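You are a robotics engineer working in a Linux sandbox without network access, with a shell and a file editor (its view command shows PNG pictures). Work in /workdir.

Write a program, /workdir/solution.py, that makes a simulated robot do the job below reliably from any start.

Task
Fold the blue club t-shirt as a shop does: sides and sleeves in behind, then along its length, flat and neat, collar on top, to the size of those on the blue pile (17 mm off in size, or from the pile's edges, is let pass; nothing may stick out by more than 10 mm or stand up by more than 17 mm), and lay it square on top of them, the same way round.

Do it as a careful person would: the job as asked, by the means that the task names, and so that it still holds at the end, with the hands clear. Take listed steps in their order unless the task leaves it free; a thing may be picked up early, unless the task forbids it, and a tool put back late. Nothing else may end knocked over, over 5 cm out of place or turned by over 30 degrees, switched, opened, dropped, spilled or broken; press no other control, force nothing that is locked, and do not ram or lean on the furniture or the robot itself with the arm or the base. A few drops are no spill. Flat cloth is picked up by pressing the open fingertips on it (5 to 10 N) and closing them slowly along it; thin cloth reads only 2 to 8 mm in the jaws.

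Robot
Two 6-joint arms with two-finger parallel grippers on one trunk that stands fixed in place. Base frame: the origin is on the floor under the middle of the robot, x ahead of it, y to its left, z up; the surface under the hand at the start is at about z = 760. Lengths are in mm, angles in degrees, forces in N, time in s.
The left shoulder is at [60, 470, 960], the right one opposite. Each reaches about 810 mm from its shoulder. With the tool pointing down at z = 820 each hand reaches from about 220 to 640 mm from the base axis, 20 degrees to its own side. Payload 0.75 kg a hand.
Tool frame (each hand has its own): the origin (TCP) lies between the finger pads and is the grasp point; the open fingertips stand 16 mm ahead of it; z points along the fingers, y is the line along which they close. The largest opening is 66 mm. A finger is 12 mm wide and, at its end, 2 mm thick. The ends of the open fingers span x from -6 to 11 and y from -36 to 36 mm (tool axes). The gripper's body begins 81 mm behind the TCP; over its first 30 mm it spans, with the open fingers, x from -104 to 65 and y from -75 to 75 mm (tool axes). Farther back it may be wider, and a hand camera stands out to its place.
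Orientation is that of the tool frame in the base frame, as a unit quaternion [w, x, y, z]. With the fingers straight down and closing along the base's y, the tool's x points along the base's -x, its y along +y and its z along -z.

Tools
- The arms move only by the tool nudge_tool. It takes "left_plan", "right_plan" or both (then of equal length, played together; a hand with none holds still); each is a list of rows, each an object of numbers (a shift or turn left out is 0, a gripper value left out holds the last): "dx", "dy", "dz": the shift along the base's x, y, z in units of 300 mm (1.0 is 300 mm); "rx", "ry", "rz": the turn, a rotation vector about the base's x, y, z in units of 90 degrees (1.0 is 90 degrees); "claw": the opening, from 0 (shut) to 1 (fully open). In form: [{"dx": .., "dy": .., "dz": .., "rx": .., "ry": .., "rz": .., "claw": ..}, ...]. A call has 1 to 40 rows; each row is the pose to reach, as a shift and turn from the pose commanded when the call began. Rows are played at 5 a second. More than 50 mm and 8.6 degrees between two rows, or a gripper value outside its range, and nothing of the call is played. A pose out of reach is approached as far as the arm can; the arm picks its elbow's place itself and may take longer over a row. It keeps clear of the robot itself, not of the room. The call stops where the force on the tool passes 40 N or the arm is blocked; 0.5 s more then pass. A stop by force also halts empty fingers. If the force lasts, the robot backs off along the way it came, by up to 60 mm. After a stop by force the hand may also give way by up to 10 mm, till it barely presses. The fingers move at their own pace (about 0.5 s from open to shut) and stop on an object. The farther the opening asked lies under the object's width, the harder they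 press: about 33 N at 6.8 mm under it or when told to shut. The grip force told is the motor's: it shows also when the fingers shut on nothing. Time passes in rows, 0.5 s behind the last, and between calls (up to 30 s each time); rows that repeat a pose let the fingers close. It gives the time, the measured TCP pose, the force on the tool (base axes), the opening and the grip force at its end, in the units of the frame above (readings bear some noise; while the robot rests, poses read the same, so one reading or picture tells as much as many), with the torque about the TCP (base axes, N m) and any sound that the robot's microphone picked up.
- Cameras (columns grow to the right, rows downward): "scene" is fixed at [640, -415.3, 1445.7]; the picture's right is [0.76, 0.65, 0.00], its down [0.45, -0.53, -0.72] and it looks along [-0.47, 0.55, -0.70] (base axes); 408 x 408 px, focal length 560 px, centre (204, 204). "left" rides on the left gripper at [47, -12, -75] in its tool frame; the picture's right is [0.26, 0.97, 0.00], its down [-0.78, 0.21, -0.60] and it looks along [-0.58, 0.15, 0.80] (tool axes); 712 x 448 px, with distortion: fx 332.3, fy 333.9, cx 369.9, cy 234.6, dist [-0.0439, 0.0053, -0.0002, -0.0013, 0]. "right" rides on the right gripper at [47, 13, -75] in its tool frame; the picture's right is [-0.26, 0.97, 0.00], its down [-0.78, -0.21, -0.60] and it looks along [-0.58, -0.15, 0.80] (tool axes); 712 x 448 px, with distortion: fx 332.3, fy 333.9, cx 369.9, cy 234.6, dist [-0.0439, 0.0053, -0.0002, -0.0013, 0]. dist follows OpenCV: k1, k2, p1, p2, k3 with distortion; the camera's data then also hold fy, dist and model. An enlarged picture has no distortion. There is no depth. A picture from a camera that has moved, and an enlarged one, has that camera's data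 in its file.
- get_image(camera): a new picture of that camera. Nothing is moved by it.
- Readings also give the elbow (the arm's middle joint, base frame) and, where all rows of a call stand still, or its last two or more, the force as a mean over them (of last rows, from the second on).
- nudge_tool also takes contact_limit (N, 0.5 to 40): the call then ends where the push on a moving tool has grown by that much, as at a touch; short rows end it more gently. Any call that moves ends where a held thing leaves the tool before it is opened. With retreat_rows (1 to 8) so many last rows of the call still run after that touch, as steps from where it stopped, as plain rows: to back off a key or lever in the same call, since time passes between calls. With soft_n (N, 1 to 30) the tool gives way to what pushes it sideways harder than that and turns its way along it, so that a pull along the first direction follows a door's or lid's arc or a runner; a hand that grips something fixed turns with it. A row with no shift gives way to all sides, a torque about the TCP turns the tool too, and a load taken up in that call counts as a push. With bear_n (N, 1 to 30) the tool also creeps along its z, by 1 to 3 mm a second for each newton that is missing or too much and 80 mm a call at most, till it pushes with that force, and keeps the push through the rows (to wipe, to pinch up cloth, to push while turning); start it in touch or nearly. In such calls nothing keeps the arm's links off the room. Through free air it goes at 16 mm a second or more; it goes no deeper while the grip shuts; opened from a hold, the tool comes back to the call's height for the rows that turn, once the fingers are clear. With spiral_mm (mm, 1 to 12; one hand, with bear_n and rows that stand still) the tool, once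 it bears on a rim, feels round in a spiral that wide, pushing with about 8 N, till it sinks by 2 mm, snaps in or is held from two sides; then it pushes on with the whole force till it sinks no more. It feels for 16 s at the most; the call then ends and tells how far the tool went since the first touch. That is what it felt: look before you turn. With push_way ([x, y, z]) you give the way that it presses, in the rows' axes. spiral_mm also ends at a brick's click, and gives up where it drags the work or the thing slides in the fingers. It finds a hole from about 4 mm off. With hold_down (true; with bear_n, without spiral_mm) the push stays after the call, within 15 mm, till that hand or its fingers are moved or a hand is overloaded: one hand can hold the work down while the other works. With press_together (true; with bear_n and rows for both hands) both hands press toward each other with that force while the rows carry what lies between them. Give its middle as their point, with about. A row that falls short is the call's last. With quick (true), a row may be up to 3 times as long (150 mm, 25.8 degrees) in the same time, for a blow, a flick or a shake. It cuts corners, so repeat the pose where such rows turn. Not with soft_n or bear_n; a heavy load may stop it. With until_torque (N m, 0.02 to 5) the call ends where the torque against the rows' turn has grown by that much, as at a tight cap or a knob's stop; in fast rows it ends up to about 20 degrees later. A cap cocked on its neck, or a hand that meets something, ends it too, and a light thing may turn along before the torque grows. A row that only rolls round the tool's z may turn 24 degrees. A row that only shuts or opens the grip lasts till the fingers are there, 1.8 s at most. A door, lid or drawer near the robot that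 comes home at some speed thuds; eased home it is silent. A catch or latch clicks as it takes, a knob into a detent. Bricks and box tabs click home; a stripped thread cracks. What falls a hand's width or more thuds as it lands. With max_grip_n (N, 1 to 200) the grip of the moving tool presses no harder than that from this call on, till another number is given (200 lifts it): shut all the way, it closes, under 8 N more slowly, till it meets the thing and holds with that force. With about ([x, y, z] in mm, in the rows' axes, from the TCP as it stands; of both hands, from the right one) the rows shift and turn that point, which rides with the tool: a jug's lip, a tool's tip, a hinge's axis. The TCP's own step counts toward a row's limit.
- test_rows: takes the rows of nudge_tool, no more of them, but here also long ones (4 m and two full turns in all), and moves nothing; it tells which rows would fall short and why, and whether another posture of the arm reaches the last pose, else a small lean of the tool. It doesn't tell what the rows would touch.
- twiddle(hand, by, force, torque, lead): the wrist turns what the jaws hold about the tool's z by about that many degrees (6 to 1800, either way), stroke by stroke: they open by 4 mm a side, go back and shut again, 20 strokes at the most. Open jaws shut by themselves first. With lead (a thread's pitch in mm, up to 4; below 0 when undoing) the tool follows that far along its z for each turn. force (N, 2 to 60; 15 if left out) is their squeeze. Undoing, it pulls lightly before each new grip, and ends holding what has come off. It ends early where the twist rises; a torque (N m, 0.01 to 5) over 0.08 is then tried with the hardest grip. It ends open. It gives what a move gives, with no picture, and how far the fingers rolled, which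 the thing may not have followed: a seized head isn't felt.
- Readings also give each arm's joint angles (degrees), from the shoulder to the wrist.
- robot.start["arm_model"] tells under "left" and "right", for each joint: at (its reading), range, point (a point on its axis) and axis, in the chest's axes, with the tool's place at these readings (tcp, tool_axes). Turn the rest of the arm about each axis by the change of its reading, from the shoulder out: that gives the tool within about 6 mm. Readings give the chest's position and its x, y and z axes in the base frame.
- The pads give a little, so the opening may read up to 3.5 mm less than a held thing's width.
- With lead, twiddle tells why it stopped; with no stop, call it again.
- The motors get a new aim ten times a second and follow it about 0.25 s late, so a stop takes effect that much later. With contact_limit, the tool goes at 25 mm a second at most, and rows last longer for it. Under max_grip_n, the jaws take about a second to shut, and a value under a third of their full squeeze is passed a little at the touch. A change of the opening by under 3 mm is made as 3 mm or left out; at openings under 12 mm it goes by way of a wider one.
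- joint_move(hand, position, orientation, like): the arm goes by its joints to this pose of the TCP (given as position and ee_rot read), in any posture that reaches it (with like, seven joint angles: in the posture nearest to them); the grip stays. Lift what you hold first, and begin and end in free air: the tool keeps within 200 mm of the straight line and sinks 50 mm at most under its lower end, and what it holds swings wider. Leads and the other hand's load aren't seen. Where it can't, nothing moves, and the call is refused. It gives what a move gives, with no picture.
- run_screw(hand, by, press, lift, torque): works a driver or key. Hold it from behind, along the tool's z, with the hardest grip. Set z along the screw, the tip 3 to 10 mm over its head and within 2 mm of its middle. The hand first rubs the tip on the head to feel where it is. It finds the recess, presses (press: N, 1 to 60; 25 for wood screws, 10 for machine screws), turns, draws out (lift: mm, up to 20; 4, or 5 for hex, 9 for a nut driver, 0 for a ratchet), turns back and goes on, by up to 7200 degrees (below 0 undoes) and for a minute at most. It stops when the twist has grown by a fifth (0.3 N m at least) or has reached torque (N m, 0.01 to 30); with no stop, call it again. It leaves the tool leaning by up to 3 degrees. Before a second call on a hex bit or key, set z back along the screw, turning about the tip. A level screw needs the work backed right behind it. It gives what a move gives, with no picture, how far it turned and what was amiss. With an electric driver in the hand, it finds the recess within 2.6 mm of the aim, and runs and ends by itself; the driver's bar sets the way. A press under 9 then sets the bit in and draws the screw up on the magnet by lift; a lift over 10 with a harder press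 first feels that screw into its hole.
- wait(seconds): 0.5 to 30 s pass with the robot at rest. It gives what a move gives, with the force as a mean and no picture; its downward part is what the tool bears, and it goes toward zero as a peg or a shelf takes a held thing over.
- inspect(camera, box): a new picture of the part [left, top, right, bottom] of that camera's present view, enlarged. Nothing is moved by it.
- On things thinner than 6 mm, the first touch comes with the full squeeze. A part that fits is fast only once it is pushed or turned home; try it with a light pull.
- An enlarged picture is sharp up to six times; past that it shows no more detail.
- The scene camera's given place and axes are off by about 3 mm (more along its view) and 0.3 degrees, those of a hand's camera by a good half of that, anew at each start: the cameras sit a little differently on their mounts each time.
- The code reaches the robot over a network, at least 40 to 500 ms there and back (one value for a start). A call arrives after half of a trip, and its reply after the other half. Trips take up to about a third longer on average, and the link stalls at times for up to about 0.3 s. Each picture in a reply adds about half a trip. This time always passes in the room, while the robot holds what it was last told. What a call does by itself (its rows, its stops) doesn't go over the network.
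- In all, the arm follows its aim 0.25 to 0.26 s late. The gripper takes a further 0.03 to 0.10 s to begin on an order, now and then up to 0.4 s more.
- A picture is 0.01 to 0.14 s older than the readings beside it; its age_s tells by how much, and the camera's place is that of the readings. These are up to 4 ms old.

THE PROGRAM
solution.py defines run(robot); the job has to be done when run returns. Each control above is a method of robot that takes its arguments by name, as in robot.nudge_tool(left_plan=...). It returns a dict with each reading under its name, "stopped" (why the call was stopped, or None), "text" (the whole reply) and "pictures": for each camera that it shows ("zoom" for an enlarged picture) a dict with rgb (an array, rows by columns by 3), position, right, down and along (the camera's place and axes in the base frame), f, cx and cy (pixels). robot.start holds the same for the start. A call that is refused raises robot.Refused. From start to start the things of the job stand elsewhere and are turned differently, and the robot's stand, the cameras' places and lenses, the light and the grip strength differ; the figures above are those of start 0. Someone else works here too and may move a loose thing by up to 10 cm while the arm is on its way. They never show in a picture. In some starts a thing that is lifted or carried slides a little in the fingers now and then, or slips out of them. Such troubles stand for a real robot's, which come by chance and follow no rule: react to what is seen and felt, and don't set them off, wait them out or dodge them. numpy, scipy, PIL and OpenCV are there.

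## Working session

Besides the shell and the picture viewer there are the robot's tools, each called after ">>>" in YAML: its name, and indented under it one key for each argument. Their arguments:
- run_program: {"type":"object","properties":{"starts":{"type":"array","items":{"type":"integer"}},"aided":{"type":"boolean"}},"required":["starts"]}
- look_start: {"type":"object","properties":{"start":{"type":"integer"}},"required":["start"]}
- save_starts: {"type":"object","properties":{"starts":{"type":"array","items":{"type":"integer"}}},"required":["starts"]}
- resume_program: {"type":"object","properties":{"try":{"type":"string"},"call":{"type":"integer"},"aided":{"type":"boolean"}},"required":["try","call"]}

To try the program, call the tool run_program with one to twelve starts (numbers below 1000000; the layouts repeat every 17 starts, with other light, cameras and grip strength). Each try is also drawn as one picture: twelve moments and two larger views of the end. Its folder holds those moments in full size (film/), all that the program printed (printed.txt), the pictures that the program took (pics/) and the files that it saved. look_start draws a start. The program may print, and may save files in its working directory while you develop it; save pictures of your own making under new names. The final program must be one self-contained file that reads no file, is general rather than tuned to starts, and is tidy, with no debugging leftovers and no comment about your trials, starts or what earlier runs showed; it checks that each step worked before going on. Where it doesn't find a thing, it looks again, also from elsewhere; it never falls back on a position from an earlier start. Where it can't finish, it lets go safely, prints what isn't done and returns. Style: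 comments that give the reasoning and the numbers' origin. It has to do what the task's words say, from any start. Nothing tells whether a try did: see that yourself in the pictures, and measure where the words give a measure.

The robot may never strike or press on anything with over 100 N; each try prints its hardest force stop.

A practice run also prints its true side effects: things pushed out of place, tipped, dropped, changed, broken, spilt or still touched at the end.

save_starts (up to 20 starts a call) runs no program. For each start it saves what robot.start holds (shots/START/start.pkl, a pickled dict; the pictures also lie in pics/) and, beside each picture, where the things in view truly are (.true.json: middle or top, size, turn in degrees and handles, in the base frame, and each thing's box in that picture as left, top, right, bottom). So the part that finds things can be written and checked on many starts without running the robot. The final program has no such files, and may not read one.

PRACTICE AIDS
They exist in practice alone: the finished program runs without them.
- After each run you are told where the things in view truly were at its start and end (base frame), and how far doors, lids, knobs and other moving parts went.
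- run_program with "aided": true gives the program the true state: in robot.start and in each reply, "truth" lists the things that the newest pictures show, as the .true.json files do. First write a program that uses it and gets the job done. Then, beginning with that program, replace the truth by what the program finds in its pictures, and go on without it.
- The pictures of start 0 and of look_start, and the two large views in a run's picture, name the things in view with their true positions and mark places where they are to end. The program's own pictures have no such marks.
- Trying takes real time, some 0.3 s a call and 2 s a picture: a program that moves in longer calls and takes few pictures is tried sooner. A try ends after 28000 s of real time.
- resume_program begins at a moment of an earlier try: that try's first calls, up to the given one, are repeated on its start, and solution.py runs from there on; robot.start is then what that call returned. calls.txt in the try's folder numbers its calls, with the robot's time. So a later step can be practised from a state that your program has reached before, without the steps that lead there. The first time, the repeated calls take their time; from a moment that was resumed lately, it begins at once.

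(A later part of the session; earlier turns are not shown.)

```bash
cd /workdir; cat src/e_cloth.py src/a_head.py
```

```text
# ---------------------------------------------------------------- handling cloth

# Hand poses (x, y, height, facing, lean) whose pictures together show the whole work place,
# and those that show the pile's side of the table.
OVER_SHIRT = {"left": (325, 195, 420, -60, 0), "right": (350, -445, 435, 105, -12)}
OVER_PILE = {"left": (290, 400, 420, -15, -4), "right": (374, -300, 400, 10, -8)}
LEAST_AREA = 18000.0   # mm2; even folded, the shirt covers more than twice that


def outlook(places, ahead=0.0):
    return {hand: Pose(at((x + ahead, y), height), tool_axes(facing, lean), JAWS)
            for hand, (x, y, height, facing, lean) in places.items()}


def both(opening):
    return dict.fromkeys(HANDS, opening)


class Bench:
    """The table with the pile on it, and the plain moves of work with cloth."""

    def __init__(self, robot):
        self.rig = Rig(robot)
        self.edge = self.pile = self.sight = None
        self.loaded = False   # whether the shirt has been let go on the pile

    def look_round(self):
        """Map the table, and find its edge, the pile and the shirt."""
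        rig, pictures = self.rig, self.rig.robot.start["pictures"]
        views = [View(pictures["scene"], "scene")] + [rig.view(hand, pictures[hand]) for hand in HANDS]
        for places in (OVER_PILE, OVER_SHIRT):
            rig.go(outlook(places))
            views += [rig.look(hand) for hand in HANDS]
        rig.map = TableMap(views)
        for hand, view in zip(HANDS, views[-2:]):
            rig.arms[hand].note(view)
        self.edge = table_edge(views)
        self.set_pile(find_pile(views[-4:]))
        if self.pile is None:
            self.see_pile()
        self.survey()

    def set_pile(self, frame):
        self.pile = frame
        for arm in self.rig.arms.values():
            arm.pile = frame

    def look(self, hands):
        """Pictures from these hands; what they show of the cover for the first time extends the map."""
        views = [self.rig.look(hand) for hand in hands]
        for view in views:
            if view.located:
                self.rig.map.add(view, only_new=True)
        return views

    def see_pile(self):
        """Find the pile afresh from above: where it was last seen, or before the left arm; then to either side."""
        last, left = self.pile, self.rig.arms["left"]
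        middle = np.array([self.edge + 230, 300.0]) if last is None else last.origin
        for aside in (0, 110, -110):
            views = []
            for turn in (40, -40):
                self.rig.go({"left": left.gaze(at(middle + (0, aside), PILE_TOP), turn, -15, 420)})
                views += self.look(["left"])
            dump_views('pile%d' % _LOG['calls'], views, pile=last and (last.origin, last.angle))  #D
            frame = find_loaded_pile(views, last) if self.loaded else find_pile(views)
            print('DBG pile', frame and pose_of(frame), pile_truth())  #D
            if frame is not None and (last is None or abs(wrap(frame.angle - last.angle)) < 45):
                return self.set_pile(frame)
        raise Trouble("the pile is not in view")

    def survey(self, height=6.0):
        """Look from above at the shirt, whose widest part is so high; if little of it shows, from elsewhere too."""
        views = []
        for poses in (outlook(OVER_SHIRT, 0.9 * max(0.0, self.edge - 240)), outlook(OVER_PILE)):
            self.rig.go(poses)
            views += self.look(HANDS)
            self.sight = Sight(views, self.pile, height)
            if self.sight.area > LEAST_AREA:
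                break

    def stances(self, grips, spin=0.0, most=MOST_TURN, height=0.0):
        """Poses for pinches (for each hand a spot, and the way that the ridge is to run) after which the
        wrists can still turn by `spin`; None if they are out of reach."""
        if any(spot is None for spot, _ in grips.values()):
            return None
        turns = (-MOST_TURN - min(spin, 0), most - max(spin, 0))
        return self.rig.stances({hand: (at(spot, height), ridge, turns) for hand, (spot, ridge) in grips.items()})

    def take(self, choose, openings, least=0.3, height=1.5):
        """Pinch the cloth at the poses that `choose` picks from the sight; a miss is followed by a fresh look."""
        for miss in range(3):
            poses = choose()
            if poses is None:
                raise Trouble("the cloth is out of reach")
            if self.pinch(poses, openings, height - 2 * miss):
                if all(least < self.rig.arms[hand].opening < 22 for hand in poses):
                    return
                self.let_go(openings)
            self.survey(self.sight.height)
        raise Trouble("the fingers got no hold of the cloth")

    def pinch(self, poses, openings, height):
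        """Shut the fingers on the table at these poses, unless a look from close by shows the shirt moved."""
        rig = self.rig
        rig.go({**outlook(OVER_PILE), **{hand: pose.shifted(UP * 75, JAWS) for hand, pose in poses.items()}})
        if not all([self.sight.agrees(rig.look(hand), self.pile, pose.tip) for hand, pose in poses.items()]):
            print('DBG moved')  #D
            return False
        rig.go({hand: pose.shifted(UP * (height + 26), openings[hand]) for hand, pose in poses.items()})
        for above in (20.0, 0.0):
            rig.settle({hand: pose.tip + UP * (height + above) for hand, pose in poses.items()}, tries=1)
        rig.grip(dict.fromkeys(poses, 0.0))
        print('DBG pinch', {h: (rig.pose(h).tip - p.tip, rig.arms[h].opening, round(p.facing()), round(np.degrees(np.arccos(min(1, -p.axes[2, 2]))))) for h, p in poses.items()})  #D
        return True

    def check_hold(self, hands):
        for hand in hands:
            if self.rig.arms[hand].opening < 0.2:   # empty jaws read 0, two layers of cloth about 2
                raise Trouble("the cloth has slipped from the %s hand" % hand)

    def let_go(self, openings):
        self.rig.grip(openings)
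        self.rig.go({hand: self.rig.pose(hand).shifted(UP * 90) for hand in openings})

    def park(self):
        """Take the hands up and clear of the work."""
        try:
            self.rig.go(outlook(OVER_PILE))
        except Trouble:
            for hand, pose in outlook(OVER_PILE).items():
                self.rig.swing(hand, pose)

    def put_down(self):
        """After a mishap: let go. If the shirt hangs, one hand first lowers it onto the free part of the table."""
        rig = self.rig
        hanging = [hand for hand in HANDS if 0.2 <= rig.arms[hand].opening < 22 and rig.pose(hand).tip[2] > TABLE_Z + 100]
        carrier = hanging[-1] if hanging else None
        with suppress(Trouble):
            self.let_go({hand: 40.0 for hand in HANDS if hand != carrier})
            if carrier:
                rig.go({**outlook(OVER_PILE), carrier: rig.pose(carrier)})
                spot = (self.edge + 150, -100.0 if carrier == "left" else -220.0)
                rig.go(*({carrier: rig.arms[carrier].upright(at(spot, height))} for height in (380, 35)))
        if carrier:
            with suppress(Trouble):
                self.let_go({carrier: 40.0})

    def lay_line(self, leftward=False):
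        """Hang the shirt from the right hand and lay it in a line across the table: its farthest corner comes to lie free."""
        rig, ends = self.rig, np.array([(self.edge + 150, 15.0), (self.edge + 170, -505.0)])
        start, end = ends[::-1] if leftward else ends
        lifted = rig.pose("right").shifted(UP * 100)
        rig.go({"right": lifted}, {"right": Pose(at(start, 540), tool_axes(5))}, stay=3)
        self.check_hold(["right"])
        rig.go(*({"right": Pose(tip, tool_axes(5))} for tip in (at(start, 510), at(end + unit(start - end) * 60, 30), at(end, 18))))
        self.let_go({"right": 30.0})
        self.survey()


class Hold:
    """The shirt in both hands. Moves are given in a frame that goes with the shirt, and the wrists turn with it.

    A place is (frame, d, n, height); each of the last three is one number, or one for each hand.
    """

    def __init__(self, bench, frame):
        self.bench, self.rig, self.angle = bench, bench.rig, frame.angle
        poses = [self.rig.pose(hand) for hand in HANDS]
        self.d, self.n = frame.local([pose.tip for pose in poses]).T
        self.axes = poses[0].axes, tool_axes(poses[1].facing())   # the right hand leans only as its reach demands
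        straights = [bearing(pose.tip - self.rig.arms[hand].shoulder) for hand, pose in zip(HANDS, poses)]
        self.facings = [straight + wrap(pose.facing() - straight) for straight, pose in zip(straights, poses)]

    def grips(self, frame, *place):
        """For each hand: the hand's name, its arm, where its fingertips are, and its turn."""
        for hand, facing, d, n, height in zip(HANDS, self.facings, *(np.broadcast_to(value, 2) for value in place)):
            arm, tip = self.rig.arms[hand], at(frame((d, n)), height)
            turn = facing + wrap(frame.angle - self.angle) - bearing(tip - arm.shoulder)
            yield hand, arm, tip, np.clip(turn, -MOST_TURN, MOST_TURN)

    def poses(self, *place):
        return {hand: arm.upright(tip, None, turn) for hand, arm, tip, turn in self.grips(*place)}

    def cupped(self, frame, d, n, height, share=0.0, tilt=0.0):
        """Poses in which the hands lean as they did at the pinch, and by `tilt` backward; by `share` of it
        they cup what hangs from them."""
        slack, yaw, roll = np.array([20, 15, 25]) * share
        poses = {}
        grips = self.grips(frame, d, n + (slack / 2, -slack / 2), height)
        for (hand, arm, tip, _), facing, axes, side in zip(grips, self.facings, self.axes, (1, -1)):
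            turned = wrap(frame.angle - self.angle) + side * yaw
            pose = Pose(tip, tipped(tipped(rot(UP * np.radians(turned)) @ axes, frame.angle + 90 * side, roll), frame.angle + 180, tilt))
            # The right wrist comes near its end over the pile; there it lags behind the shirt's turn.
            lag = max(0.0, bearing(tip - arm.shoulder) - MOST_TURN - 6 - (facing + turned + wrap(pose.facing() - facing - turned)))
            poses[hand] = Pose(tip, pose.axes @ rot(UP * -np.radians(lag)))
        return poses

    def move(self, *places, **options):
        self.rig.go(*(self.poses(*place) for place in places), linked=True, **options)
        self.bench.check_hold(HANDS)

    def lower(self, *places, step=18.0):
        """The same, slowly, and ending just at the last place with the fingertips level if they can be."""
        last = self.rig.stances({hand: (tip, bearing(tip - arm.shoulder) + turn, np.clip((turn - 30, turn + 30), -MOST_TURN, MOST_TURN))
                                 for hand, arm, tip, turn in self.grips(*places[-1])}) or self.poses(*places[-1])
        self.rig.go(*(self.poses(*place) for place in places[:-1]), last, linked=True, step=step)
        self.rig.settle({hand: pose.tip for hand, pose in last.items()}, 2.5, 1)
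        print('DBG lowered', {h: (self.rig.pose(h).tip - p.tip, self.rig.arms[h].opening, round(p.facing()), round(np.degrees(np.arccos(min(1, -p.axes[2, 2]))))) for h, p in last.items()})  #D
        self.bench.check_hold(HANDS)
import re
from contextlib import suppress

import numpy as np
import cv2
from scipy import ndimage
from scipy.optimize import least_squares
from scipy.spatial.transform import Rotation

HANDS = ("left", "right")
TABLE_Z = 760.0
UP = np.array([0.0, 0.0, 1.0])


def unit(v):
    v = np.asarray(v, float)
    return v / max(np.linalg.norm(v), 1e-9)


def norm(v):
    return float(np.linalg.norm(v))


def rot(vector):
    """Rotation matrix of a rotation vector in radians."""
    return cv2.Rodrigues(np.asarray(vector, float))[0]


def rotvec(matrix):
    return Rotation.from_matrix(matrix).as_rotvec()


def at(xy, height=0.0):
    """The point so far above the table."""
    return np.array([xy[0], xy[1], TABLE_Z + height])


def across(v):
    """A plane vector turned a quarter turn to the left."""
    return np.array([-v[1], v[0]])


def heading(degrees):
    return np.array([np.cos(np.radians(degrees)), np.sin(np.radians(degrees))])


def bearing(v):
    return float(np.degrees(np.arctan2(v[1], v[0])))


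def wrap(degrees):
    return (degrees + 180.0) % 360.0 - 180.0


def first(options):
    """The first of the options that is there; None if none is."""
    return next(filter(None, options), None)


def disc(radius):
    return cv2.getStructuringElement(cv2.MORPH_ELLIPSE, (2 * radius + 1,) * 2)


def grow(mask, radius):
    return cv2.dilate(mask.astype(np.uint8), disc(radius)) > 0


def shrink(mask, radius):
    return cv2.erode(mask.astype(np.uint8), disc(radius)) > 0
```

```bash
cd /workdir; ls old; grep -n "laid = Frame((max(self.edge + 1" old/05*/f_fold.py; grep -n "fold = \|d, fold" old/05*/f_fold.py | cut -c1-220; cat st.sh; cat t60.py; cat t52.py
```

```text
025
030
031
032
038
040
043
046
046b
048
050
056
057
a_head.py
b_view.py
c_arm.py
d_sight.py
dbg.py
e_cloth.py
exp042.py
exp_036.py
exp_037.py
exp_038.py
exp_whole.py
f_fold.py
g_pile.py
old/050/f_fold.py:97:        laid = Frame((max(self.edge + 140, 400.0), min(self.left_bound(), 40.0)), -90)
old/050/f_fold.py:99:            laid = Frame((max(self.edge + 117, 415.0), np.interp(self.edge, (295, 340), (-28, 5))), -90)
old/056/f_fold.py:99:        laid = Frame((max(self.edge + 140, 400.0), min(self.left_bound(), 40.0)), -90)
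old/056/f_fold.py:101:            laid = Frame((max(self.edge + 117, 415.0), np.interp(self.edge, (295, 340), (-28, 5))), -90)
old/057/f_fold.py:99:        laid = Frame((max(self.edge + 105, 420.0) if fold else max(self.edge + 140, 400.0), min(self.left_bound(), 48.0)), -90)
old/050/f_fold.py:96:        lying, fold = lies[-1].frame, lies[-1].front
old/050/f_fold.py:213:        d, fold = hold.d + (-1, 4), np.array([166, 177]) - self.near_fold(frame)[0] + (14, 19)
old/050/f_fold.py:216:        hold.lower(*((frame, d, fold + flap * share, height) for share, height in
old/056/f_fold.py:98:        lying, fold = lies[-1].frame, lies[-1].front
old/056/f_fold.py:215:        d, fold = hold.d + (-1, 4), np.clip((166, 177) - self.near_fold(frame)[0], (66, 70), (75, 105)) + (14, 19)
old/056/f_fold.py:218:        hold.lower(*((frame, d, fold + flap * share, height) for share, height in
old/057/f_fold.py:97:        lying, fold = lies[-1].frame, lies[-1].front
old/057/f_fold.py:214:        d, fold = hold.d + (-1, 4), np.clip((166, 177) - self.near_fold(frame)[0], (66, 70), (75, 105)) + (14, 19)
old/057/f_fold.py:217:        hold.lower(*((frame, d, fold + flap * np.array(share), height) for share, height in FAR_ARC))
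#!/bin/bash
cd /workdir; date; for d in $(ls -d runs/$1_start* | sort -V); do echo "${d#runs/}: $(grep -h '^[a-z0-9_]* truth\|^TROUBLE\|^EXAM\|^Not done\|^home corners' $d/log.txt | grep -v onpile | sed 's/ truth.*//; s/ corners.*//; s/^EXAM //; s/ reach.*//; s/^TROUBLE t=[0-9]* Trouble//; s/^0*//' | cut -c1-90 | tr '\n' ' ')"; echo; done
exec(open('fake.py').read())
import builtins
from multiprocessing import Pool
LAY={0:(294,572,216,1),1:(242,445,362,29),7:(243,476,192,-13),10:(296,503,250,-5),14:(292,577,222,-17),16:(291,532,238,-26),12:(294,488,257,18),20:(242,400,190,2),21:(294,425,155,0)}
b=fake('runs/056_start57/0223_strip.pkl')
def off(q,r): return abs(wrap(2*(q.facing()-r))/2)
def lean(q): return np.degrees(np.arccos(min(1,-q.axes[2,2])))
def one(k):
    x,y=k; out='x%d y%3d far:'%k
    for e,px,py,a in LAY.values():
        b.set_pile(Frame((px,py),a)); G=Frame((x,y),-88)
        p=b.stances({'left':(G((17,149)),G.angle)}); out+=' %2d/%2d'%(off(p['left'],G.angle),lean(p['left'])) if p else '  -- '
    out+=' | hem:'
    for lay in (1,21):
      b.set_pile(Frame(LAY[lay][1:3],LAY[lay][3]))
      for sp in (128,140):
        F=Frame((x,y+4),-87); p=b.stances({h:(F((8,n)),F.angle+90) for h,n in zip(HANDS,(-sp/2,sp/2))})
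        out+=' %2d/%2d'%tuple(off(q,F.angle+90) for q in p.values()) if p else '  -- '
    return out
builtins.print(' '*14+''.join('%6d'%k for k in LAY))
for r in Pool(2).map(one,[(x,y) for y in (-25,-12,0,12) for x in (375,385,395,405,415,425,445)]): builtins.print(r)
import re,glob,sys
for d in sorted(glob.glob('runs/%s_start*'%sys.argv[1])):
    L=[l for l in open(d+'/log.txt') if not l.startswith('   #')]
    for i,l in enumerate(L):
        if l.startswith('DBG far'):
            p=[x for x in L[:i] if x.startswith('DBG pinch')][-1]; h=[x for x in L[:i] if x.startswith('DBG half')][-1]
            lo=[x for x in L[i:] if x.startswith('DBG lowered')][:1]; s=[x for x in L[i:] if x.startswith('DBG strip')][:1]
            if not s: continue
            f=lambda x:re.sub(r'\s+',' ',re.search(r"'left': \(array\((.*?)\), 'right",x).group(1).replace(')',''))
            print(d[5:],'| half',re.sub(r'\s+',' ',h[9:].replace('False','').strip()),'|',re.sub(r'\s+',' ',l[13:].strip()),'| pin',f(p),'| low',f(lo[0]) if lo else '','| W',re.search(r'widths \[(\S+)\s+(\S+)',s[0]).groups())
```

```bash
cd /workdir; cat src/c_arm.py
```

```text
# ---------------------------------------------------------------- arms

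TIP = np.array([2.5, 0.0, 16.0])   # middle of the fingertips in the tool frame
JAWS = 66.0
# From the fingertips, in tool axes: the gripper's cross-shaped body; with it the open fingers and the wrist.
BODY = np.array([(x, side * y, z) for x, y in ((-106, 40), (-25, 75), (25, 75), (63, 40))
                 for side in (1, -1) for z in (-97.0, -135.0)])
HAND = np.vstack([BODY, [(x, y, 0) for x in (-9, 9) for y in (-36, 36)],
                  [(*heading(angle) * 52, -250) for angle in range(0, 360, 45)]])
WAYS = np.array([unit(np.r_[heading(angle), slope]) for angle in range(0, 360, 10) for slope in (-1, -0.4, 0, 0.4, 1)])
APART = 14.0      # the least gap between the hands; each may be some millimetres from where it is thought to be
MOST_TURN = 138.0   # of a hand from the way that its arm points; the wrist ends at 175, and leaning uses up some
# Friction holds the three big joints still while their aim is within this much of them.
PLAY = np.radians([0.27, 0.62, 0.55])
UPPER_ARM_KINK = 11.3   # the line shoulder-elbow leans this much more than the shoulder joint reads


def tool_axes(facing, lean=0.0):
    """Fingers level on the table; the tool leans by `lean` degrees, its tips toward `facing`.

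    The hand camera looks toward `facing` too, and the fingers close across it.
    """
    angles = np.stack(np.broadcast_arrays(facing, np.negative(lean)), -1)
    return Rotation.from_euler("ZY", angles, degrees=True).as_matrix() * (-1, 1, -1)


def tipped(axes, way, degrees):
    """Tool axes leaned so much, with the tips toward `way`."""
    turns = np.multiply.outer(np.radians(degrees), np.r_[-across(heading(way)), 0])
    return Rotation.from_rotvec(turns).as_matrix() @ axes


def gaps(left_tip, left_axes, right_tip, right_axes):
    """The gap between the hands for each pair from two stacks of tool axes, by the plane that parts them best."""
    left, right = (WAYS @ (tip[:, None] + axes @ HAND.T) for tip, axes in ((left_tip, left_axes), (right_tip, right_axes)))
    return (right.min(2) - left.max(2)[:, None]).max(2)


class Pose:
    """Where the fingertips truly are to be, with the tool's axes and the opening in mm."""

    def __init__(self, tip, axes, opening=None):
        self.tip, self.axes, self.opening = np.array(tip, float), axes, opening

    def shifted(self, by, opening=None):
        return Pose(self.tip + by, self.axes, opening)

    def facing(self):
        """The way that the hand faces, in degrees, with its lean taken out."""
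        return bearing(-self.axes[:2, 0] - across(self.axes[:2, 1]))

    def steps_to(self, other, step, turn):
        angle = np.degrees(norm(rotvec(other.axes @ self.axes.T)))
        return int(np.ceil(max(1, norm(other.tip - self.tip) / step, angle / turn)))

    def toward(self, other, share):
        turn = rot(rotvec(other.axes @ self.axes.T) * share)
        opening = other.opening
        if opening is not None and self.opening is not None:
            opening = self.opening + (opening - self.opening) * share
        return Pose(self.tip + (other.tip - self.tip) * share, turn @ self.axes, opening)


class Arm:
    """One arm's geometry, and the gap between its readings and the truth."""

    def __init__(self, name, start):
        self.name = name
        model = start["arm_model"][name]
        points = np.array(model["point"]) + start["chest position"]
        self.shoulder = points[1]
        self.upper, self.fore = norm(points[3] - points[1]), norm(points[5] - points[3])
        self.hand = norm(np.array(model["tcp"]) + start["chest position"] - points[5])
        self.most_shoulder, self.most_bend = model["range"][1][1], model["range"][5][1]
        self.sightings = []
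        self.moves = 0
        self.unsure = False                    # of the aim, after a move that has fallen short
        self.pile = None                       # the frame of the one thing that stands in the way
        self.read(start)
        self.aim = Pose(self.tcp, self.axes)   # the robot's aim, as a reading
        self.strain = np.zeros(3)              # where in its play each big joint rests
        self.offset = np.zeros(6)              # the usual gap from reading to aim, play apart
        self.rest = np.zeros(6)                # that gap after the last move

    def read(self, reply):
        w, x, y, z = reply[self.name + "_ee_rot"]
        self.tcp = np.array(reply[self.name + "_position"], float)
        self.axes = Rotation.from_quat([x, y, z, w]).as_matrix()
        self.opening = reply[self.name + "_grip_width"]
        self.joints = reply[self.name + "_joint angles"]

    def jacobian(self, tcp, axes):
        """How the tool moves and turns with each of the six joints, elbow up."""
        wrist = tcp - axes[:, 2] * self.hand
        out = unit(wrist - self.shoulder)
        span = min(norm(wrist - self.shoulder), self.upper + self.fore - 0.1)
        pitch = unit([-out[1], out[0], 0.0])
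        along = (self.upper ** 2 - self.fore ** 2 + span ** 2) / (2 * span)
        elbow = self.shoulder + out * along + np.cross(out, pitch) * np.sqrt(self.upper ** 2 - along ** 2)
        forearm = unit(wrist - elbow)
        bend = np.cross(forearm, axes[:, 2])
        bend = unit(bend * np.sign(bend @ pitch + 0.3 * norm(bend)) + 0.05 * pitch)
        points = np.array([self.shoulder, self.shoulder, elbow, wrist, wrist, wrist])
        directions = np.array([UP, pitch, pitch, forearm, bend, axes[:, 2]])
        return np.vstack([np.cross(directions, tcp - points).T, directions.T])

    def aims_for(self, readings, offset):
        """Aims that bring the tool to these readings: each joint is led on by its play."""
        aims, last = [], self.tcp - self.axes[:, 2] * self.hand
        for pose in readings:
            jacobian = self.jacobian(pose.tip, pose.axes)[:, :3]
            wrist = pose.tip - pose.axes[:, 2] * self.hand
            levers = jacobian[:3] + np.cross(jacobian[3:].T, wrist - pose.tip).T
            turns = np.linalg.solve(levers.T @ levers + 10.0 ** 2 * np.eye(3), levers.T @ (wrist - last))
            moving = np.abs(turns) * np.linalg.norm(levers, axis=0) > 0.7
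            self.strain = np.where(moving, PLAY * np.sign(turns), self.strain)
            lead = jacobian @ self.strain + offset
            aims.append(Pose(pose.tip + lead[:3], rot(lead[3:]) @ pose.axes, pose.opening))
            last = wrist
        return aims

    def likely_aim(self, stopped):
        """The robot's aim after a move that has ended early; a stop puts it back at the tool."""
        lead = (self.jacobian(self.tcp, self.axes)[:, :3] @ self.strain + self.offset) * (not stopped)
        return Pose(self.tcp + lead[:3], rot(lead[3:]) @ self.axes)

    def arrived(self, aim, offset, trust):
        """Learn from where a move has ended."""
        self.moves += 1
        self.aim = aim
        jacobian = self.jacobian(self.tcp, self.axes)
        gap = np.r_[aim.tip - self.tcp, rotvec(aim.axes @ self.axes.T)]
        self.offset = self.offset + trust * (gap - jacobian[:, :3] @ self.strain - self.offset)
        self.strain = np.clip(np.linalg.lstsq(jacobian, gap - offset, rcond=None)[0][:3], -PLAY, PLAY)
        self.rest = gap - jacobian[:, :3] @ self.strain

    def carried(self, pose, shift):
        """The pose shifted a little by the big joints alone, so that the wrist's play stays out of it."""
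        jacobian = self.jacobian(self.tcp, self.axes)[:, :3]
        levers = jacobian[:3] + np.cross(jacobian[3:].T, self.axes @ TIP).T
        turns = np.linalg.solve(levers.T @ levers + 30.0 ** 2 * np.eye(3), levers.T @ shift)
        return Pose(pose.tip + levers @ turns, rot(jacobian[3:] @ turns) @ pose.axes)

    def note(self, view):
        """Learn from a located picture how far the tool is from its reading."""
        turn = view.axes @ view.told_axes.T
        shift = view.place + turn @ (self.tcp - view.told_place) - self.tcp
        scale = np.array([2.0] * 3 + [0.012] * 3)   # how well a picture tells it (mm, radians)
        rows = self.jacobian(self.tcp, self.axes) / scale[:, None]
        self.sightings.append((self.tcp, self.moves, rows.T @ rows, rows.T @ (np.r_[shift, rotvec(turn)] / scale)))

    def error(self, tcp, axes):
        """Shift and turn from reading to truth, as joint offsets fitted to near and recent sightings."""
        if not self.sightings:
            return np.zeros(6)
        places, moves, normals, sides = map(np.array, zip(*self.sightings[-40:]))
        weights = (0.5 + np.linalg.norm(places - tcp, axis=1) / 100 + 0.3 * np.minimum(self.moves - moves, 3)) ** -2
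        offsets = np.linalg.solve(np.eye(6) / 0.04 ** 2 + np.tensordot(weights, normals, 1), weights @ sides)
        return self.jacobian(tcp, axes) @ offsets

    def truth_of(self, tcp, axes, opening=None):
        error = self.error(tcp, axes)
        axes = rot(error[3:]) @ axes
        return Pose(tcp + error[:3] + axes @ TIP, axes, opening)

    def reading_for(self, pose):
        """The reading at which the tool truly has this pose."""
        tcp = pose.tip - pose.axes @ TIP
        error = self.error(tcp, pose.axes)
        error = self.error(tcp - error[:3], rot(-error[3:]) @ pose.axes)
        return tcp - error[:3], rot(-error[3:]) @ pose.axes

    def spare(self, tip, axes):
        """Degrees (or mm of clearance) left to the nearest limit, for a stack of tool axes."""
        error = self.error(tip - axes[0] @ TIP, axes[0])
        told_tcp, told_axes = tip - error[:3] - axes @ TIP, rot(-error[3:]) @ axes   # the robot's limits go by its readings
        pointing = told_axes[:, :, 2]
        wrist = told_tcp - pointing * self.hand - self.shoulder
        span, radius = np.linalg.norm(wrist, axis=1), np.linalg.norm(wrist[:, :2], axis=1)
        cosine = (self.upper ** 2 - self.fore ** 2 + span ** 2) / (2 * span * self.upper)
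        upper = np.arctan2(radius, wrist[:, 2]) - np.arccos(np.minimum(cosine, 1))
        elbow = self.upper * np.c_[wrist[:, :2] * (np.sin(upper) / radius)[:, None], np.cos(upper)]
        forearm = (wrist - elbow) / self.fore
        pitch = np.c_[-wrist[:, 1], wrist[:, 0], 0 * radius] / radius[:, None]
        ahead, aside, under = (np.sum(pointing * axis, 1) for axis in (forearm, pitch, np.cross(pitch, forearm)))
        bend, roll = np.degrees([np.arctan2(np.hypot(aside, under), ahead), np.arctan2(np.abs(aside), under)])
        hinge, fingers = np.cross(forearm, pointing), told_axes[:, :, 1]
        twist = np.degrees(np.arctan2(np.sum(fingers * np.cross(hinge, pointing), 1), np.sum(fingers * hinge, 1)))
        body = tip + np.swapaxes(axes @ BODY.T, 1, 2)
        if self.pile is not None:
            over = np.abs(self.pile.local(body)) < (PILE_LENGTH / 2 + 25, PILE_WIDTH / 2 + 25)
            body[..., 2] -= PILE_TOP * over.all(2)
        clearance = body[..., 2].min(1) - TABLE_Z
        # The arms stand on a bench: the back of the gripper must stay ahead of x = 185 or over z = 868, as test_rows tells.
        back = told_tcp[:, None] + np.swapaxes(told_axes @ (BODY[1::2] + TIP).T, 1, 2)
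        bench = np.maximum(back[..., 0] - 185, back[..., 2] - 868).min(1)
        # Kept in hand: 14 mm of stretch, 1.5 degrees at the shoulder, 6 at the wrist and 8 mm under the
        # gripper's body. Near the straight wrist, or bent upward from it, the forearm would roll over.
        return np.min([(self.upper + self.fore - 14 - span) / 5, self.most_bend - 9 - bend, 169 - np.abs(twist), clearance - 8,
                       self.most_shoulder - 1.5 - np.degrees(upper) + UPPER_ARM_KINK, bend - 20, 95 - roll, bench / 3], 0)

    def leaned(self, pose):
        """The pose, leaned in the arm's plane no more than the arm needs to reach it, and what is then spare."""
        axes = tipped(pose.axes, bearing(pose.tip - self.shoulder), sorted(range(-60, 110), key=abs))
        spare = self.spare(pose.tip, axes)
        best = np.argmax(np.minimum(spare, 0))
        return Pose(pose.tip, axes[best], pose.opening), spare[best]

    def within_reach(self, pose):
        """The pose with the lean that it needs; if no lean will do, it is drawn in toward the shoulder."""
        inward = np.r_[unit((self.shoulder - pose.tip)[:2]), 0.0]
        for short in range(0, 300, 3):
            near, spare = self.leaned(pose.shifted(inward * short, pose.opening))
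            if spare >= 0:
                break
        return near

    def upright(self, tip, opening=None, turn=0.0):
        """Fingers down at `tip`, turned so much from the way that the arm points."""
        return Pose(tip, tool_axes(bearing(tip - self.shoulder) + turn), opening)

    def gaze(self, point, turn, lean, distance):
        """A pose from which the left camera sees `point` between the open fingers, with about this turn, lean and distance."""
        changes = np.mgrid[-45:46:15, -16:41:4, -120:1:30].reshape(3, -1).T
        for turned, leaned, far in changes[np.argsort(np.linalg.norm(changes * (0.4, 1, 0.15), axis=1))] + (turn, lean, distance):
            axes = tool_axes(bearing(point - self.shoulder) + turned, leaned)
            tip = point - axes @ (np.array([44.5, -12, -91]) + far * np.array([-0.44, 0.08, 0.894]))
            if abs(turned) <= MOST_TURN and self.spare(tip, axes[None])[0] >= 0:
                return Pose(tip, axes, JAWS)
        raise Trouble("the left camera can't be brought over that place")

    def halfway(self, first, second):
        """The pose between two others. The wrist can't roll round by the back, so it takes the long way."""
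        middle = first.toward(second, 0.5)
        turns = [wrap(pose.facing() - bearing(pose.tip - self.shoulder)) for pose in (first, second)]
        return self.upright(middle.tip, middle.opening, np.mean(turns)) if np.ptp(turns) > 130 else middle

    def stances(self, tip, ridge, turns):
        """The best ways to stand at `tip` with both fingertips level, for a ridge of cloth that runs along
        `ridge`, the hand's turn being between the two `turns`: their faults, and their tool axes."""
        straight = bearing(tip - self.shoulder)
        turn, lean = np.mgrid[0:360:5, -52:53:4].reshape(2, -1)
        turn = wrap(turn + ridge - straight)
        axes = tool_axes(straight + turn, lean)
        fault = (wrap(2 * (straight + turn - ridge)) / 2) ** 2 + 0.1 * lean ** 2 + 0.005 * turn ** 2
        fault[(self.spare(tip, axes) < 0.5) | (turn < turns[0]) | (turn > turns[1])] = np.inf
        best = np.argsort(fault)[:300]
        return fault[best], axes[best]


class Trouble(Exception):
    """A step has not worked; what lies on the table has to be looked at afresh."""


class Rig:
    """Both arms and their cameras."""

    def __init__(self, robot):
        self.robot = robot
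        self.arms = {hand: Arm(hand, robot.start) for hand in HANDS}
        self.map = None
        self.clock = 0.0

    def pose(self, hand):
        """Where the hand truly is."""
        arm = self.arms[hand]
        return arm.truth_of(arm.tcp, arm.axes, arm.opening)

    def send(self, rows, **options):
        """One call of the arms' tool; the rows are aims, for each hand."""
        arguments = {}
        for hand in rows[0]:
            start = self.arms[hand].aim
            arguments[hand + "_plan"] = plan = []
            for pose in (row[hand] for row in rows):
                values = np.r_[(pose.tip - start.tip) / 300, rotvec(pose.axes @ start.axes.T) / (np.pi / 2)]
                plan.append(dict(zip(("dx", "dy", "dz", "rx", "ry", "rz"), map(float, values))))
                if pose.opening is not None:
                    plan[-1]["claw"] = float(np.clip(pose.opening / JAWS, 0, 1))
        return self.call(self.robot.nudge_tool, **arguments, **options)

    def call(self, tool, **arguments):
        try:
            reply = tool(**arguments)
        except self.robot.Refused as refusal:
            raise Trouble("a move was refused: %s" % refusal)
        self.clock = reply["clock"]
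        for arm in self.arms.values():
            arm.read(reply)
        return reply

    def swing(self, hand, pose):
        """Go by the joints, into the usual posture: the way out for a wrist that has wound up against an end."""
        arm = self.arms[hand]
        x, y, z, w = map(float, Rotation.from_matrix(pose.axes).as_quat())
        straight = bearing(pose.tip - arm.shoulder)
        self.call(self.robot.joint_move, hand=hand, position=(pose.tip - pose.axes @ TIP).tolist(), orientation=[w, x, y, z],
                  like=[-straight, 15, 0, 70, 0, 95, wrap(pose.facing() - straight)])
        arm.aim, arm.unsure = arm.likely_aim(False), True

    def play(self, plans, fine=False, **options):
        """Play rows of true poses, as many for each hand. Fine moves go on from the last one's error."""
        arms = {hand: self.arms[hand] for hand in plans}
        wanted = [{hand: Pose(*arms[hand].reading_for(pose), pose.opening) for hand, pose in zip(plans, poses)}
                  for poses in zip(*plans.values())]
        while wanted:
            offsets = {hand: arm.rest if fine else arm.offset for hand, arm in arms.items()}
            aims = [arm.aims_for([row[hand] for row in wanted], offsets[hand]) for hand, arm in arms.items()]
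            rows, served, last = [], [], {hand: arm.aim for hand, arm in arms.items()}
            for index, poses in enumerate(zip(*aims)):   # no step may pass 50 mm or 8.6 degrees
                row = dict(zip(arms, poses))
                parts = max(last[hand].steps_to(row[hand], 49.5, 8.5) for hand in arms)
                rows += [{hand: last[hand].toward(row[hand], (i + 1) / parts) for hand in arms} for i in range(parts)]
                served += [index] * (parts - 1) + [index + 1]
                last = row
            reply = self.send(rows[:40], **options)
            # A row that falls short is the call's last; that hand's aim is then as far as it has got.
            short = dict(re.findall(r"(left|right) hand out of reach[^:]*: row (\d+)", reply["text"]))
            end = min([len(rows), 40] + [int(row) for row in short.values()]) - 1
            done = max(served[end], served[end - 1] * (end > 0) + bool(short))
            for hand, arm in arms.items():
                aim = Pose(rows[end][hand].tip, rows[end][hand].axes)
                if reply["stopped"] or hand in short or norm(aim.tip - arm.tcp - offsets[hand][:3]) > 40:
                    aim = arm.likely_aim(reply["stopped"])
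                # Only a free arm tells its usual error, and the first moves tell most.
                free = arm.opening > 20 and not fine and done == len(wanted)
                trust = 1.0 if arm.unsure and not (short or reply["stopped"]) else max(0.25, 1 / (1.3 + arm.moves)) * free
                arm.arrived(aim, offsets[hand], trust)
                arm.unsure = hand in short or arm.unsure and bool(short)
            if reply["stopped"]:
                raise Trouble("a move was stopped: %s" % reply["stopped"])
            goal, wanted = wanted[done - 1], wanted[done:]
            if done and any(norm(goal[hand].tip - arm.tcp) > 45 for hand, arm in arms.items()):
                raise Trouble("an arm has fallen short")

    def reachable(self, poses, linked):
        """The poses as the arms can take them. Linked hands hold one cloth: where one falls short, both give way."""
        for _ in range(3):
            near = {hand: self.arms[hand].within_reach(pose) for hand, pose in poses.items()}
            short = max((near[hand].tip - poses[hand].tip for hand in poses), key=norm)
            if not linked or norm(short) < 1:
                break
            poses = {hand: pose.shifted(short, pose.opening) for hand, pose in poses.items()}
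        if len(near) == 2:   # where the hands come close, the left one leans out of the way
            left, right = near["left"], near["right"]
            axes = tipped(left.axes, bearing(right.tip - left.tip), np.arange(0, 60, 2.0))
            room = np.minimum(gaps(left.tip, axes, right.tip, right.axes[None])[:, 0], APART)
            room[1:] += 5 * np.minimum(self.arms["left"].spare(left.tip, axes)[1:], 0)
            near["left"] = Pose(left.tip, axes[np.argmax(room)], left.opening)
            if room.max() < APART - 6: print('DBG close', room.max(), left.tip, right.tip)  #D
        return near

    def stances(self, grips):
        """Level poses for one hand or both, clear of each other; `grips` holds what Arm.stances takes."""
        faults, axes = zip(*(self.arms[hand].stances(*grip) for hand, grip in grips.items()))
        tips, fault = [grip[0] for grip in grips.values()], faults[0]
        if len(grips) == 2:
            fault = np.where(gaps(tips[0], axes[0], tips[1], axes[1]) < APART, np.inf, np.add.outer(*faults))
        if np.isinf(fault.min()):
            return None
        best = np.unravel_index(np.argmin(fault), fault.shape)
        return {hand: Pose(tip, stack[i]) for hand, tip, stack, i in zip(grips, tips, axes, best)}

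    def go(self, *waypoints, step=42.0, turn=7.5, stay=0, linked=False, fine=False):
        """Lead the hands through waypoints (each a pose for every hand), leaning them as reach demands."""
        last, rows = {hand: self.pose(hand) for hand in waypoints[0]}, []
        for poses in waypoints:
            poses = self.reachable(poses, linked)
            middle = {hand: self.arms[hand].halfway(last[hand], poses[hand]) for hand in poses}
            count = max(middle[hand].steps_to(poses[hand], step / 2, turn / 2) for hand in poses)
            for share in np.linspace(0, 2, count + 1)[1:]:
                ends = (last, middle, share) if share < 1 else (middle, poses, share - 1)
                rows.append(self.reachable({h: ends[0][h].toward(ends[1][h], ends[2]) for h in poses}, linked))
            last = poses
        self.play({hand: [row[hand] for row in rows + rows[-1:] * stay] for hand in last}, fine)

    def settle(self, tips, tolerance=2.0, tries=2):
        """Friction leaves the fingertips some millimetres off: move on by what is missing."""
        for _ in range(tries):
            plans = {}
            for hand, tip in tips.items():
                now = self.pose(hand)
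                if norm(tip - now.tip) > tolerance:
                    plans[hand] = [self.arms[hand].carried(now, (tip - now.tip) * share) for share in (0.6, 1.0)]
            if not plans:
                break
            self.play(plans, fine=True)

    def grip(self, openings, **options):
        """Move the fingers alone."""
        self.send([{hand: self.arms[hand].aim.shifted(0, opening) for hand, opening in openings.items()}], **options)

    def view(self, hand, picture):
        """A hand camera's picture, with its pose as far as the arm's errors are known."""
        arm = self.arms[hand]
        view = View(picture, hand, arm.opening)
        error = arm.error(arm.tcp, arm.axes)
        turn = rot(error[3:])
        view.place = arm.tcp + error[:3] + turn @ (view.told_place - arm.tcp)
        view.axes = turn @ view.told_axes
        return view

    def look(self, hand):
        view = self.view(hand, self.robot.get_image(camera=hand)["pictures"][hand])
        if self.map is not None and self.map.locate(view):
            self.arms[hand].note(view)
        return view
```

```bash
cd /workdir; cat src/d_sight.py
```

```text
# ---------------------------------------------------------------- what lies on the table

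BLUE = 0.15   # the shirts' blueness is over 0.3 even in shade; that of the cover and the print is under 0.05

# Shapes are in mm: (toward the collar, to the left of that). The pile's were measured on its top shirt.
PILE_TOP = 42.0
PILE_LENGTH, PILE_WIDTH = 222.0, 180.0
SIDES = (0, 90, 180, 270)   # the ways to the collar, the left, the fold and the right


def mirrored(half):
    """A whole outline from its left half."""
    half = np.array(half, float)
    return np.vstack([half, half[::-1] * (1, -1)])


PILE_OUTLINE = mirrored([(-110, 70), (-102, 83), (-75, 87), (80, 90), (90, 84), (99, 61), (108, 50), (98, 20)])
PILE_PRINT = mirrored([(-80, 12), (-55, 12), (2, 36)])


def cells_in(polygon):
    mask = np.zeros(GRID_SHAPE, np.uint8)
    cv2.fillPoly(mask, [np.int32(np.round(to_cells(polygon) * 8))], 1, shift=3)
    return mask > 0


def sample(image, xy):
    """Values of a top view at table points."""
    cells = to_cells(xy)
    return ndimage.map_coordinates(image.astype(np.float32), [cells[..., 1], cells[..., 0]], order=1, mode="nearest")


def depth_in(mask):
    """Distance from the mask's rim in mm, positive inside."""
    inside, outside = (np.minimum(cv2.distanceTransform(m.astype(np.uint8), cv2.DIST_L2, 5), 999) for m in (mask, ~mask))
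    return np.where(mask, inside - 0.5, 0.5 - outside) * CELL


def largest_part(mask):
    count, labels, stats, _ = cv2.connectedComponentsWithStats(mask.astype(np.uint8))
    return labels == 1 + np.argmax(stats[1:, cv2.CC_STAT_AREA]) if count > 1 else mask


def along_rim(polygon, spacing=6.0):
    """Evenly spaced points on a polygon."""
    pieces = zip(polygon, np.roll(polygon, -1, 0))
    return np.vstack([np.linspace(a, b, max(1, int(norm(b - a) / spacing)), endpoint=False) for a, b in pieces])


class Frame:
    """A place on the table with a heading in degrees."""

    def __init__(self, origin, angle):
        self.origin, self.angle = np.array(origin, float), float(angle)
        self.axes = np.array([heading(angle), across(heading(angle))])

    def __call__(self, points):
        return self.origin + np.asarray(points, float) @ self.axes

    def local(self, xy):
        return (np.asarray(xy, float)[..., :2] - self.origin) @ self.axes.T


def search_shape(evidence, polygons, rim):
    """The frame in which a shape (an outline, then its holes) covers most of the evidence (-1 to 1) and
    least of it lies just outside the points of its `rim`; with the share that agrees."""
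    coarse = 4
    small = cv2.resize(evidence.astype(np.float32), None, fx=1 / coarse, fy=1 / coarse, interpolation=cv2.INTER_AREA)
    size, middle = CELL * coarse, (polygons[0].min(0) + polygons[0].max(0)) / 2
    half = int(np.linalg.norm(polygons[0] - middle, axis=1).max() / size) + 6
    best = (-np.inf, None)
    for angle in range(0, 360, 4):
        turned = Frame((half, half), angle)
        body, band = np.zeros((2, 2 * half + 1, 2 * half + 1), np.uint8)
        cv2.fillPoly(body, [np.int32(np.round(turned((p - middle) / size)[:, ::-1] * 8)) for p in polygons], 1, shift=3)
        band[tuple(np.int32(np.round(turned((rim - middle) / size))).T)] = 1
        weights = np.float32(np.where(grow(band, 3), 2.0 * body - 1, 0.3 * body))
        scores = cv2.filter2D(small, -1, weights / np.abs(weights).sum(), borderType=cv2.BORDER_CONSTANT)
        _, score, _, cell = cv2.minMaxLoc(scores)
        if score > best[0]:
            place = Frame(from_cells((np.array(cell) + 0.5) * coarse - 0.5), angle)
            best = (score, Frame(place(-middle), angle))
    return best


def snap(frame, points, mask, seen, scale=3.0):
    """Move a frame till its points lie on the mask's rim; points far from the rim count little."""
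    depth, known = depth_in(mask), shrink(seen, 3)

    def moved(x):
        return Frame(frame.origin + x[:2] * 10, frame.angle + x[2] * 3)

    points = points[sample(known, frame(points)) > 0.5]
    if len(points) < 10:
        return frame
    return moved(least_squares(lambda x: sample(depth, moved(x)(points)), np.zeros(3), loss="cauchy",
                               f_scale=scale, diff_step=None, x_scale=1.0, jac="3-point").x)


def follow(frame, outline, views, height, shifts, turns=(0,)):
    """The frame moved by one of these shifts and turns to where the views show the outline, and the misfit in mm."""
    blue, seen = blue_in(views, height)
    depth, known = depth_in(ndimage.binary_fill_holes(shrink(grow(blue, 3), 3))), shrink(seen, 3)
    found = []
    for turn in turns:
        points = Frame((0, 0), frame.angle + turn)(outline) + frame(shifts)[:, None]
        off = np.where(sample(known, points) > 0.5, np.minimum(np.abs(sample(depth, points)), 8), 4).mean(1)
        off += 0.005 * np.linalg.norm(shifts, axis=1)
        found.append((off.min(), Frame(frame(shifts[np.argmin(off)]), frame.angle + turn)))
    return min(found, key=lambda fit: fit[0])[::-1]


def table_edge(views):
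    """The x at which the red cover begins; the table's edge runs along y."""
    colours, seen = top_view(views)
    colours = colours.astype(np.float32) + 5
    red = (colours[..., 0] > 2 * colours[..., 1]) & (colours[..., 0] > 1.6 * colours[..., 2])
    middle = np.abs(GRID_XY[0, :, 1] - 150) < 350
    share = red[:, middle].sum(1) / np.maximum(seen[:, middle].sum(1), 50)
    covered = np.flatnonzero(ndimage.minimum_filter1d(share, 15, origin=-7) > 0.04)
    if not len(covered):
        raise Trouble("the table's edge is not in view")
    return float(GRID_XY[covered[0], 0, 0])


def blue_in(views, height):
    """Where the views show blue at this height, and where they show anything."""
    colours, seen = top_view(views, height)
    return (blueness(cv2.GaussianBlur(colours, (0, 0), 0.8)) > BLUE) & seen, seen


def find_pile(views):
    """The frame of the pile's top shirt, by its outline and its print; None if it is not in view."""
    blue, seen = blue_in(views, PILE_TOP - 5)
    score, frame = search_shape(2.0 * blue - seen, [PILE_OUTLINE, PILE_PRINT], np.vstack([along_rim(PILE_OUTLINE), along_rim(PILE_PRINT)]))
    print('DBG pile score', round(score, 2))  #D
    if score < 0.6:   # the pile scores 0.62 to 0.85, other blue shapes less
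        return None
    solid = ndimage.binary_fill_holes(shrink(grow(blue, 5), 5))
    return snap(frame, along_rim(PILE_OUTLINE), solid, seen)


def find_loaded_pile(views, last):
    """The frame of the pile with the shirt on it, near its last one; None if it is not there."""
    outline = along_rim(mirrored([(-112, 80), (-104, 92), (85, 94), (106, 60)]), 8)
    frame, misfit = follow(last, outline, views, PILE_TOP + 8, np.mgrid[-114:115:3, -114:115:3].reshape(2, -1).T, range(-21, 22, 3))
    print('DBG loaded misfit', round(misfit, 1))  #D
    return frame if misfit < 5.2 else None


class Sight:
    """The loose shirt from above: its outline, and its print."""

    def __init__(self, views, pile, height=6.0):
        self.views, self.height = views, height
        votes = np.zeros(GRID_SHAPE, np.float32)
        self.seen = np.zeros(GRID_SHAPE, bool)
        for view in views:
            colours, seen, coarse = view.from_above(height)
            if pile is not None:
                seen &= ~self.behind(pile, view, height)
            tint = blueness(cv2.GaussianBlur(colours, (0, 0), 0.8))
            # A raised fold hides the cover from one side only, so red that is seen outweighs blue.
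            # Grey may be cover, but also print, deep shade or an arm.
            light = colours.max(2)
            blue = tint > BLUE * np.clip(light / 70, 0.35, 1)   # in deep shade all colours fade
            vote = np.where(blue, 1.0, np.where(tint < -0.25, -4.0, -0.9 * (light > 60)))
            votes += seen * vote / np.maximum(coarse, 0.7) ** 3
            self.seen |= seen
        self.blue = grow(shrink(votes > 0, 1), 1)
        # The print is white: gaps of its size within the blue are cloth too.
        self.cloth = ndimage.binary_fill_holes(largest_part(shrink(grow(self.blue, 4), 4)))
        self.area = self.cloth.sum() * CELL ** 2
        self.points = GRID_XY[self.cloth].astype(float)
        self.depth = depth_in(self.cloth)

    @staticmethod
    def behind(pile, view, height):
        """The cells that the pile hides from a camera; its lower shirt may stand out by 15 mm."""
        corners = pile(mirrored([(-PILE_LENGTH / 2 - 12, PILE_WIDTH / 2 + 15), (PILE_LENGTH / 2 + 15, PILE_WIDTH / 2 + 15)]))
        above = view.place[2] - TABLE_Z
        shadow = view.place[:2] + (corners - view.place[:2]) * (above - height) / (above - PILE_TOP)
        return cells_in(cv2.convexHull(np.float32(np.vstack([corners, shadow])))[:, 0])

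    def inner(self, depth):
        if self.depth.max() < 15:
            raise Trouble("the shirt is not in view")
        return self.points[sample(self.depth, self.points) > depth]

    def tip(self, way, inset=15.0):
        """The spot just inside the cloth's farthest end in this direction, and the way that end points."""
        inner = self.inner(4)
        end = inner[np.argmax(inner @ way)]
        near = self.points[np.linalg.norm(self.points - end, axis=1) < 40]
        out = unit(end - near.mean(0))
        return end - out * (inset - 5), out

    def corner(self, near, out, radius):
        """The cloth's corner that points toward `out`, within `radius` of `near`; None if there is none."""
        inner = self.inner(3)
        inner = inner[np.linalg.norm(inner - near, axis=1) < radius + 8]
        corner = inner[np.argmax(inner @ out)] + out * 4 if len(inner) else None
        return corner if len(inner) and norm(corner - near) < radius else None

    def ends(self):
        """The two tips that lie farthest apart, the left one first."""
        hull = cv2.convexHull(np.float32(self.inner(0)))[:, 0].astype(float)
        gaps = hull[:, None] - hull
        way = unit(gaps[np.unravel_index(np.argmax(np.linalg.norm(gaps, axis=2)), gaps.shape[:2])])
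        way = way * np.sign(way[1] or 1)
        return self.tip(way), self.tip(-way)

    def reach(self, point, way, most=70.0):
        """How far the cloth goes on from a point in this direction; negative if it ends before the point."""
        steps = np.arange(-most, most, 0.5)
        inside = sample(self.depth, point + np.outer(steps, way)) > 0
        return float(steps[np.flatnonzero(inside)[-1]]) if inside.any() else -most

    def agrees(self, view, pile, spot):
        """Whether a closer picture still shows the cloth round this spot where it was."""
        close = Sight([view], pile)
        zone = close.seen & self.seen & (np.linalg.norm(GRID_XY - spot[:2].astype(np.float32), axis=2) < 90)
        wrong = zone & ((close.blue & (self.depth < -14)) | (~close.blue & shrink(self.blue, 8)))
        return wrong.sum() < 0.12 * zone.sum() + 30


# The shirt as it lies flat, from the middle of its hem; measured on pictures of it.
SHIRT = mirrored([(0, 157), (242, 159), (236, 200), (315, 248), (372, 165), (408, 72), (424, 53), (412, 35)])
SHIRT_PRINT = mirrored([(200, 55), (228, 55), (322, 45)])
SHIRT_LENGTH, SHIRT_SIDE = 424.0, 157.0
SLEEVE_TIP = SHIRT[3]


def cut(polygon, point, away):
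    """What is left of a polygon when all beyond `point`, in the direction `away`, is taken off."""
    beyond = (polygon - point) @ np.asarray(away, float)
    kept = []
    for a, b, over_a, over_b in zip(polygon, np.roll(polygon, -1, 0), beyond, np.roll(beyond, -1)):
        if over_a <= 0:
            kept.append(a)
        if over_a * over_b < 0:
            kept.append(a + (b - a) * over_a / (over_a - over_b))
    return np.array(kept)


def between(left, right):
    """The shirt between two lines along it."""
    return cut(cut(SHIRT, (0, left), (0, 1)), (0, right), (0, -1))


class Lie:
    """Where a flat part of the shirt lies. Only its true edges are fitted, unless it is `whole`."""

    def __init__(self, sight, part, whole=False):
        rim = along_rim(part)
        rim = rim[[whole or cv2.pointPolygonTest(np.float32(SHIRT), tuple(point), True) < 1.5 for point in rim]]
        _, frame = search_shape(2.0 * sight.cloth - sight.seen, [part], rim)
        self.frame = frame = snap(frame, rim, sight.cloth, sight.seen)
        self.misfit = float(np.minimum(np.abs(sample(sight.depth, frame(rim))), 15).mean())
        # Only the front bears a print.
        self.front = (cells_in(frame(SHIRT_PRINT)) & sight.cloth & ~sight.blue).sum() * CELL ** 2 > 200


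def flat_side(sight):
    """The lie of a sleeve with its shoulder and the collar, and its side (1 or -1); None if none lies flat."""
    part = np.vstack([SHIRT[1:11], [(380, -60), (330, 10), (260, 110)]])
    lie, side = min(((Lie(sight, part * (1, side)), side) for side in (1, -1)), key=lambda known: known[0].misfit)
    print('DBG side', round(lie.misfit, 1), side, lie.front, round(lie.frame.angle))  #D
    return (lie, side) if lie.misfit < 3.8 else None   # mm; true fits are off by 1 to 3.5, false ones by 4 and more


class Stacked:
    """The shirt on the pile, in the pile's frame: what is left of the room above the pile when each view has
    cut away all that isn't blue in it. The first view is from straight above."""

    STEP = 2.0
    HEIGHTS = np.arange(PILE_TOP + 10, PILE_TOP + 71, STEP)

    def __init__(self, views, pile):
        grid = np.dstack(np.mgrid[-180:181:self.STEP, -160:161:self.STEP])
        points = np.float32([np.dstack([pile(grid), np.full(grid.shape[:2], TABLE_Z + height)]) for height in self.HEIGHTS])
        solid = np.ones(points.shape[:3], bool)
        for view in views:
            colours = cv2.GaussianBlur(view.rgb, (0, 0), 0.7)
            pixels = np.ascontiguousarray(view.project(points).reshape(-1, grid.shape[1], 2), np.float32)
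            # Of all that is blue in the picture, the shirt is what most of the room just above the pile shows.
            labels, count = ndimage.label(grow(shrink(blueness(colours) > BLUE * np.clip(colours.max(2) / 70, 0.35, 1), 1), 1))
            shown = cv2.remap(np.float32(labels), pixels[:len(grid)], None, cv2.INTER_NEAREST)[np.abs(grid).max(2) < PILE_WIDTH / 2]
            body = labels == 1 + np.argmax(np.bincount(np.int32(shown), minlength=count + 2)[1:])
            free = np.uint8(view.clear & ~ndimage.binary_fill_holes(shrink(grow(body, 5), 5)))
            if view is not views[0] and body.any():   # from the side, the print may lie on the skyline
                cv2.fillConvexPoly(free, cv2.convexHull(cv2.findNonZero(np.uint8(body))), 0)
            solid &= cv2.remap(free, pixels, None, cv2.INTER_NEAREST).reshape(solid.shape) == 0
        foot = largest_part(grow(shrink(solid[0], 2), 2))
        core = grow(shrink(foot, 9), 9)   # without what is narrower than 36 mm
        if core.sum() * self.STEP ** 2 < 0.6 * PILE_LENGTH * PILE_WIDTH:
            raise Trouble("the shirt does not cover the pile")
        self.points = grid[foot]
        # How far it reaches toward the collar, the left, the fold and the right; and how much of that is a mere tag.
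        self.reach = np.array([(self.points @ heading(way)).max() for way in SIDES])
        self.tags = self.reach - [(grid[core] @ heading(way)).max() for way in SIDES]
        self.height = float(np.sort(solid.cumprod(0).sum(0)[foot])[-20] - 1) * self.STEP + 10
        colours, _ = top_view(views[:1], PILE_TOP + 30)
        red, green, blue = (sample(colours[..., i], pile(self.points)) + 8 for i in range(3))
        inner = shrink(foot, 8)[foot]
        cork = inner & (red > 1.6 * blue) & (green > 0.6 * red)
        self.cork = np.median(self.points[cork], 0) if cork.sum() * self.STEP ** 2 > 150 else None
        feathers = self.points[inner & (red > 0.7 * blue) & ~cork]
        if self.cork is not None:
            feathers = feathers[(np.linalg.norm(feathers - self.cork, axis=1) < 100) & (feathers[:, 0] > self.cork[0])]
        # The way that the printed shuttlecock points is the way to the collar.
        self.askew = bearing(feathers.mean(0) - self.cork) if self.cork is not None and len(feathers) * self.STEP ** 2 > 1200 else None

    def farthest(self, way):
        """Where along this side the shirt reaches out most."""
        out = self.points @ heading(way)
        return float((self.points[out > out.max() - 5] @ across(heading(way))).mean())
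```

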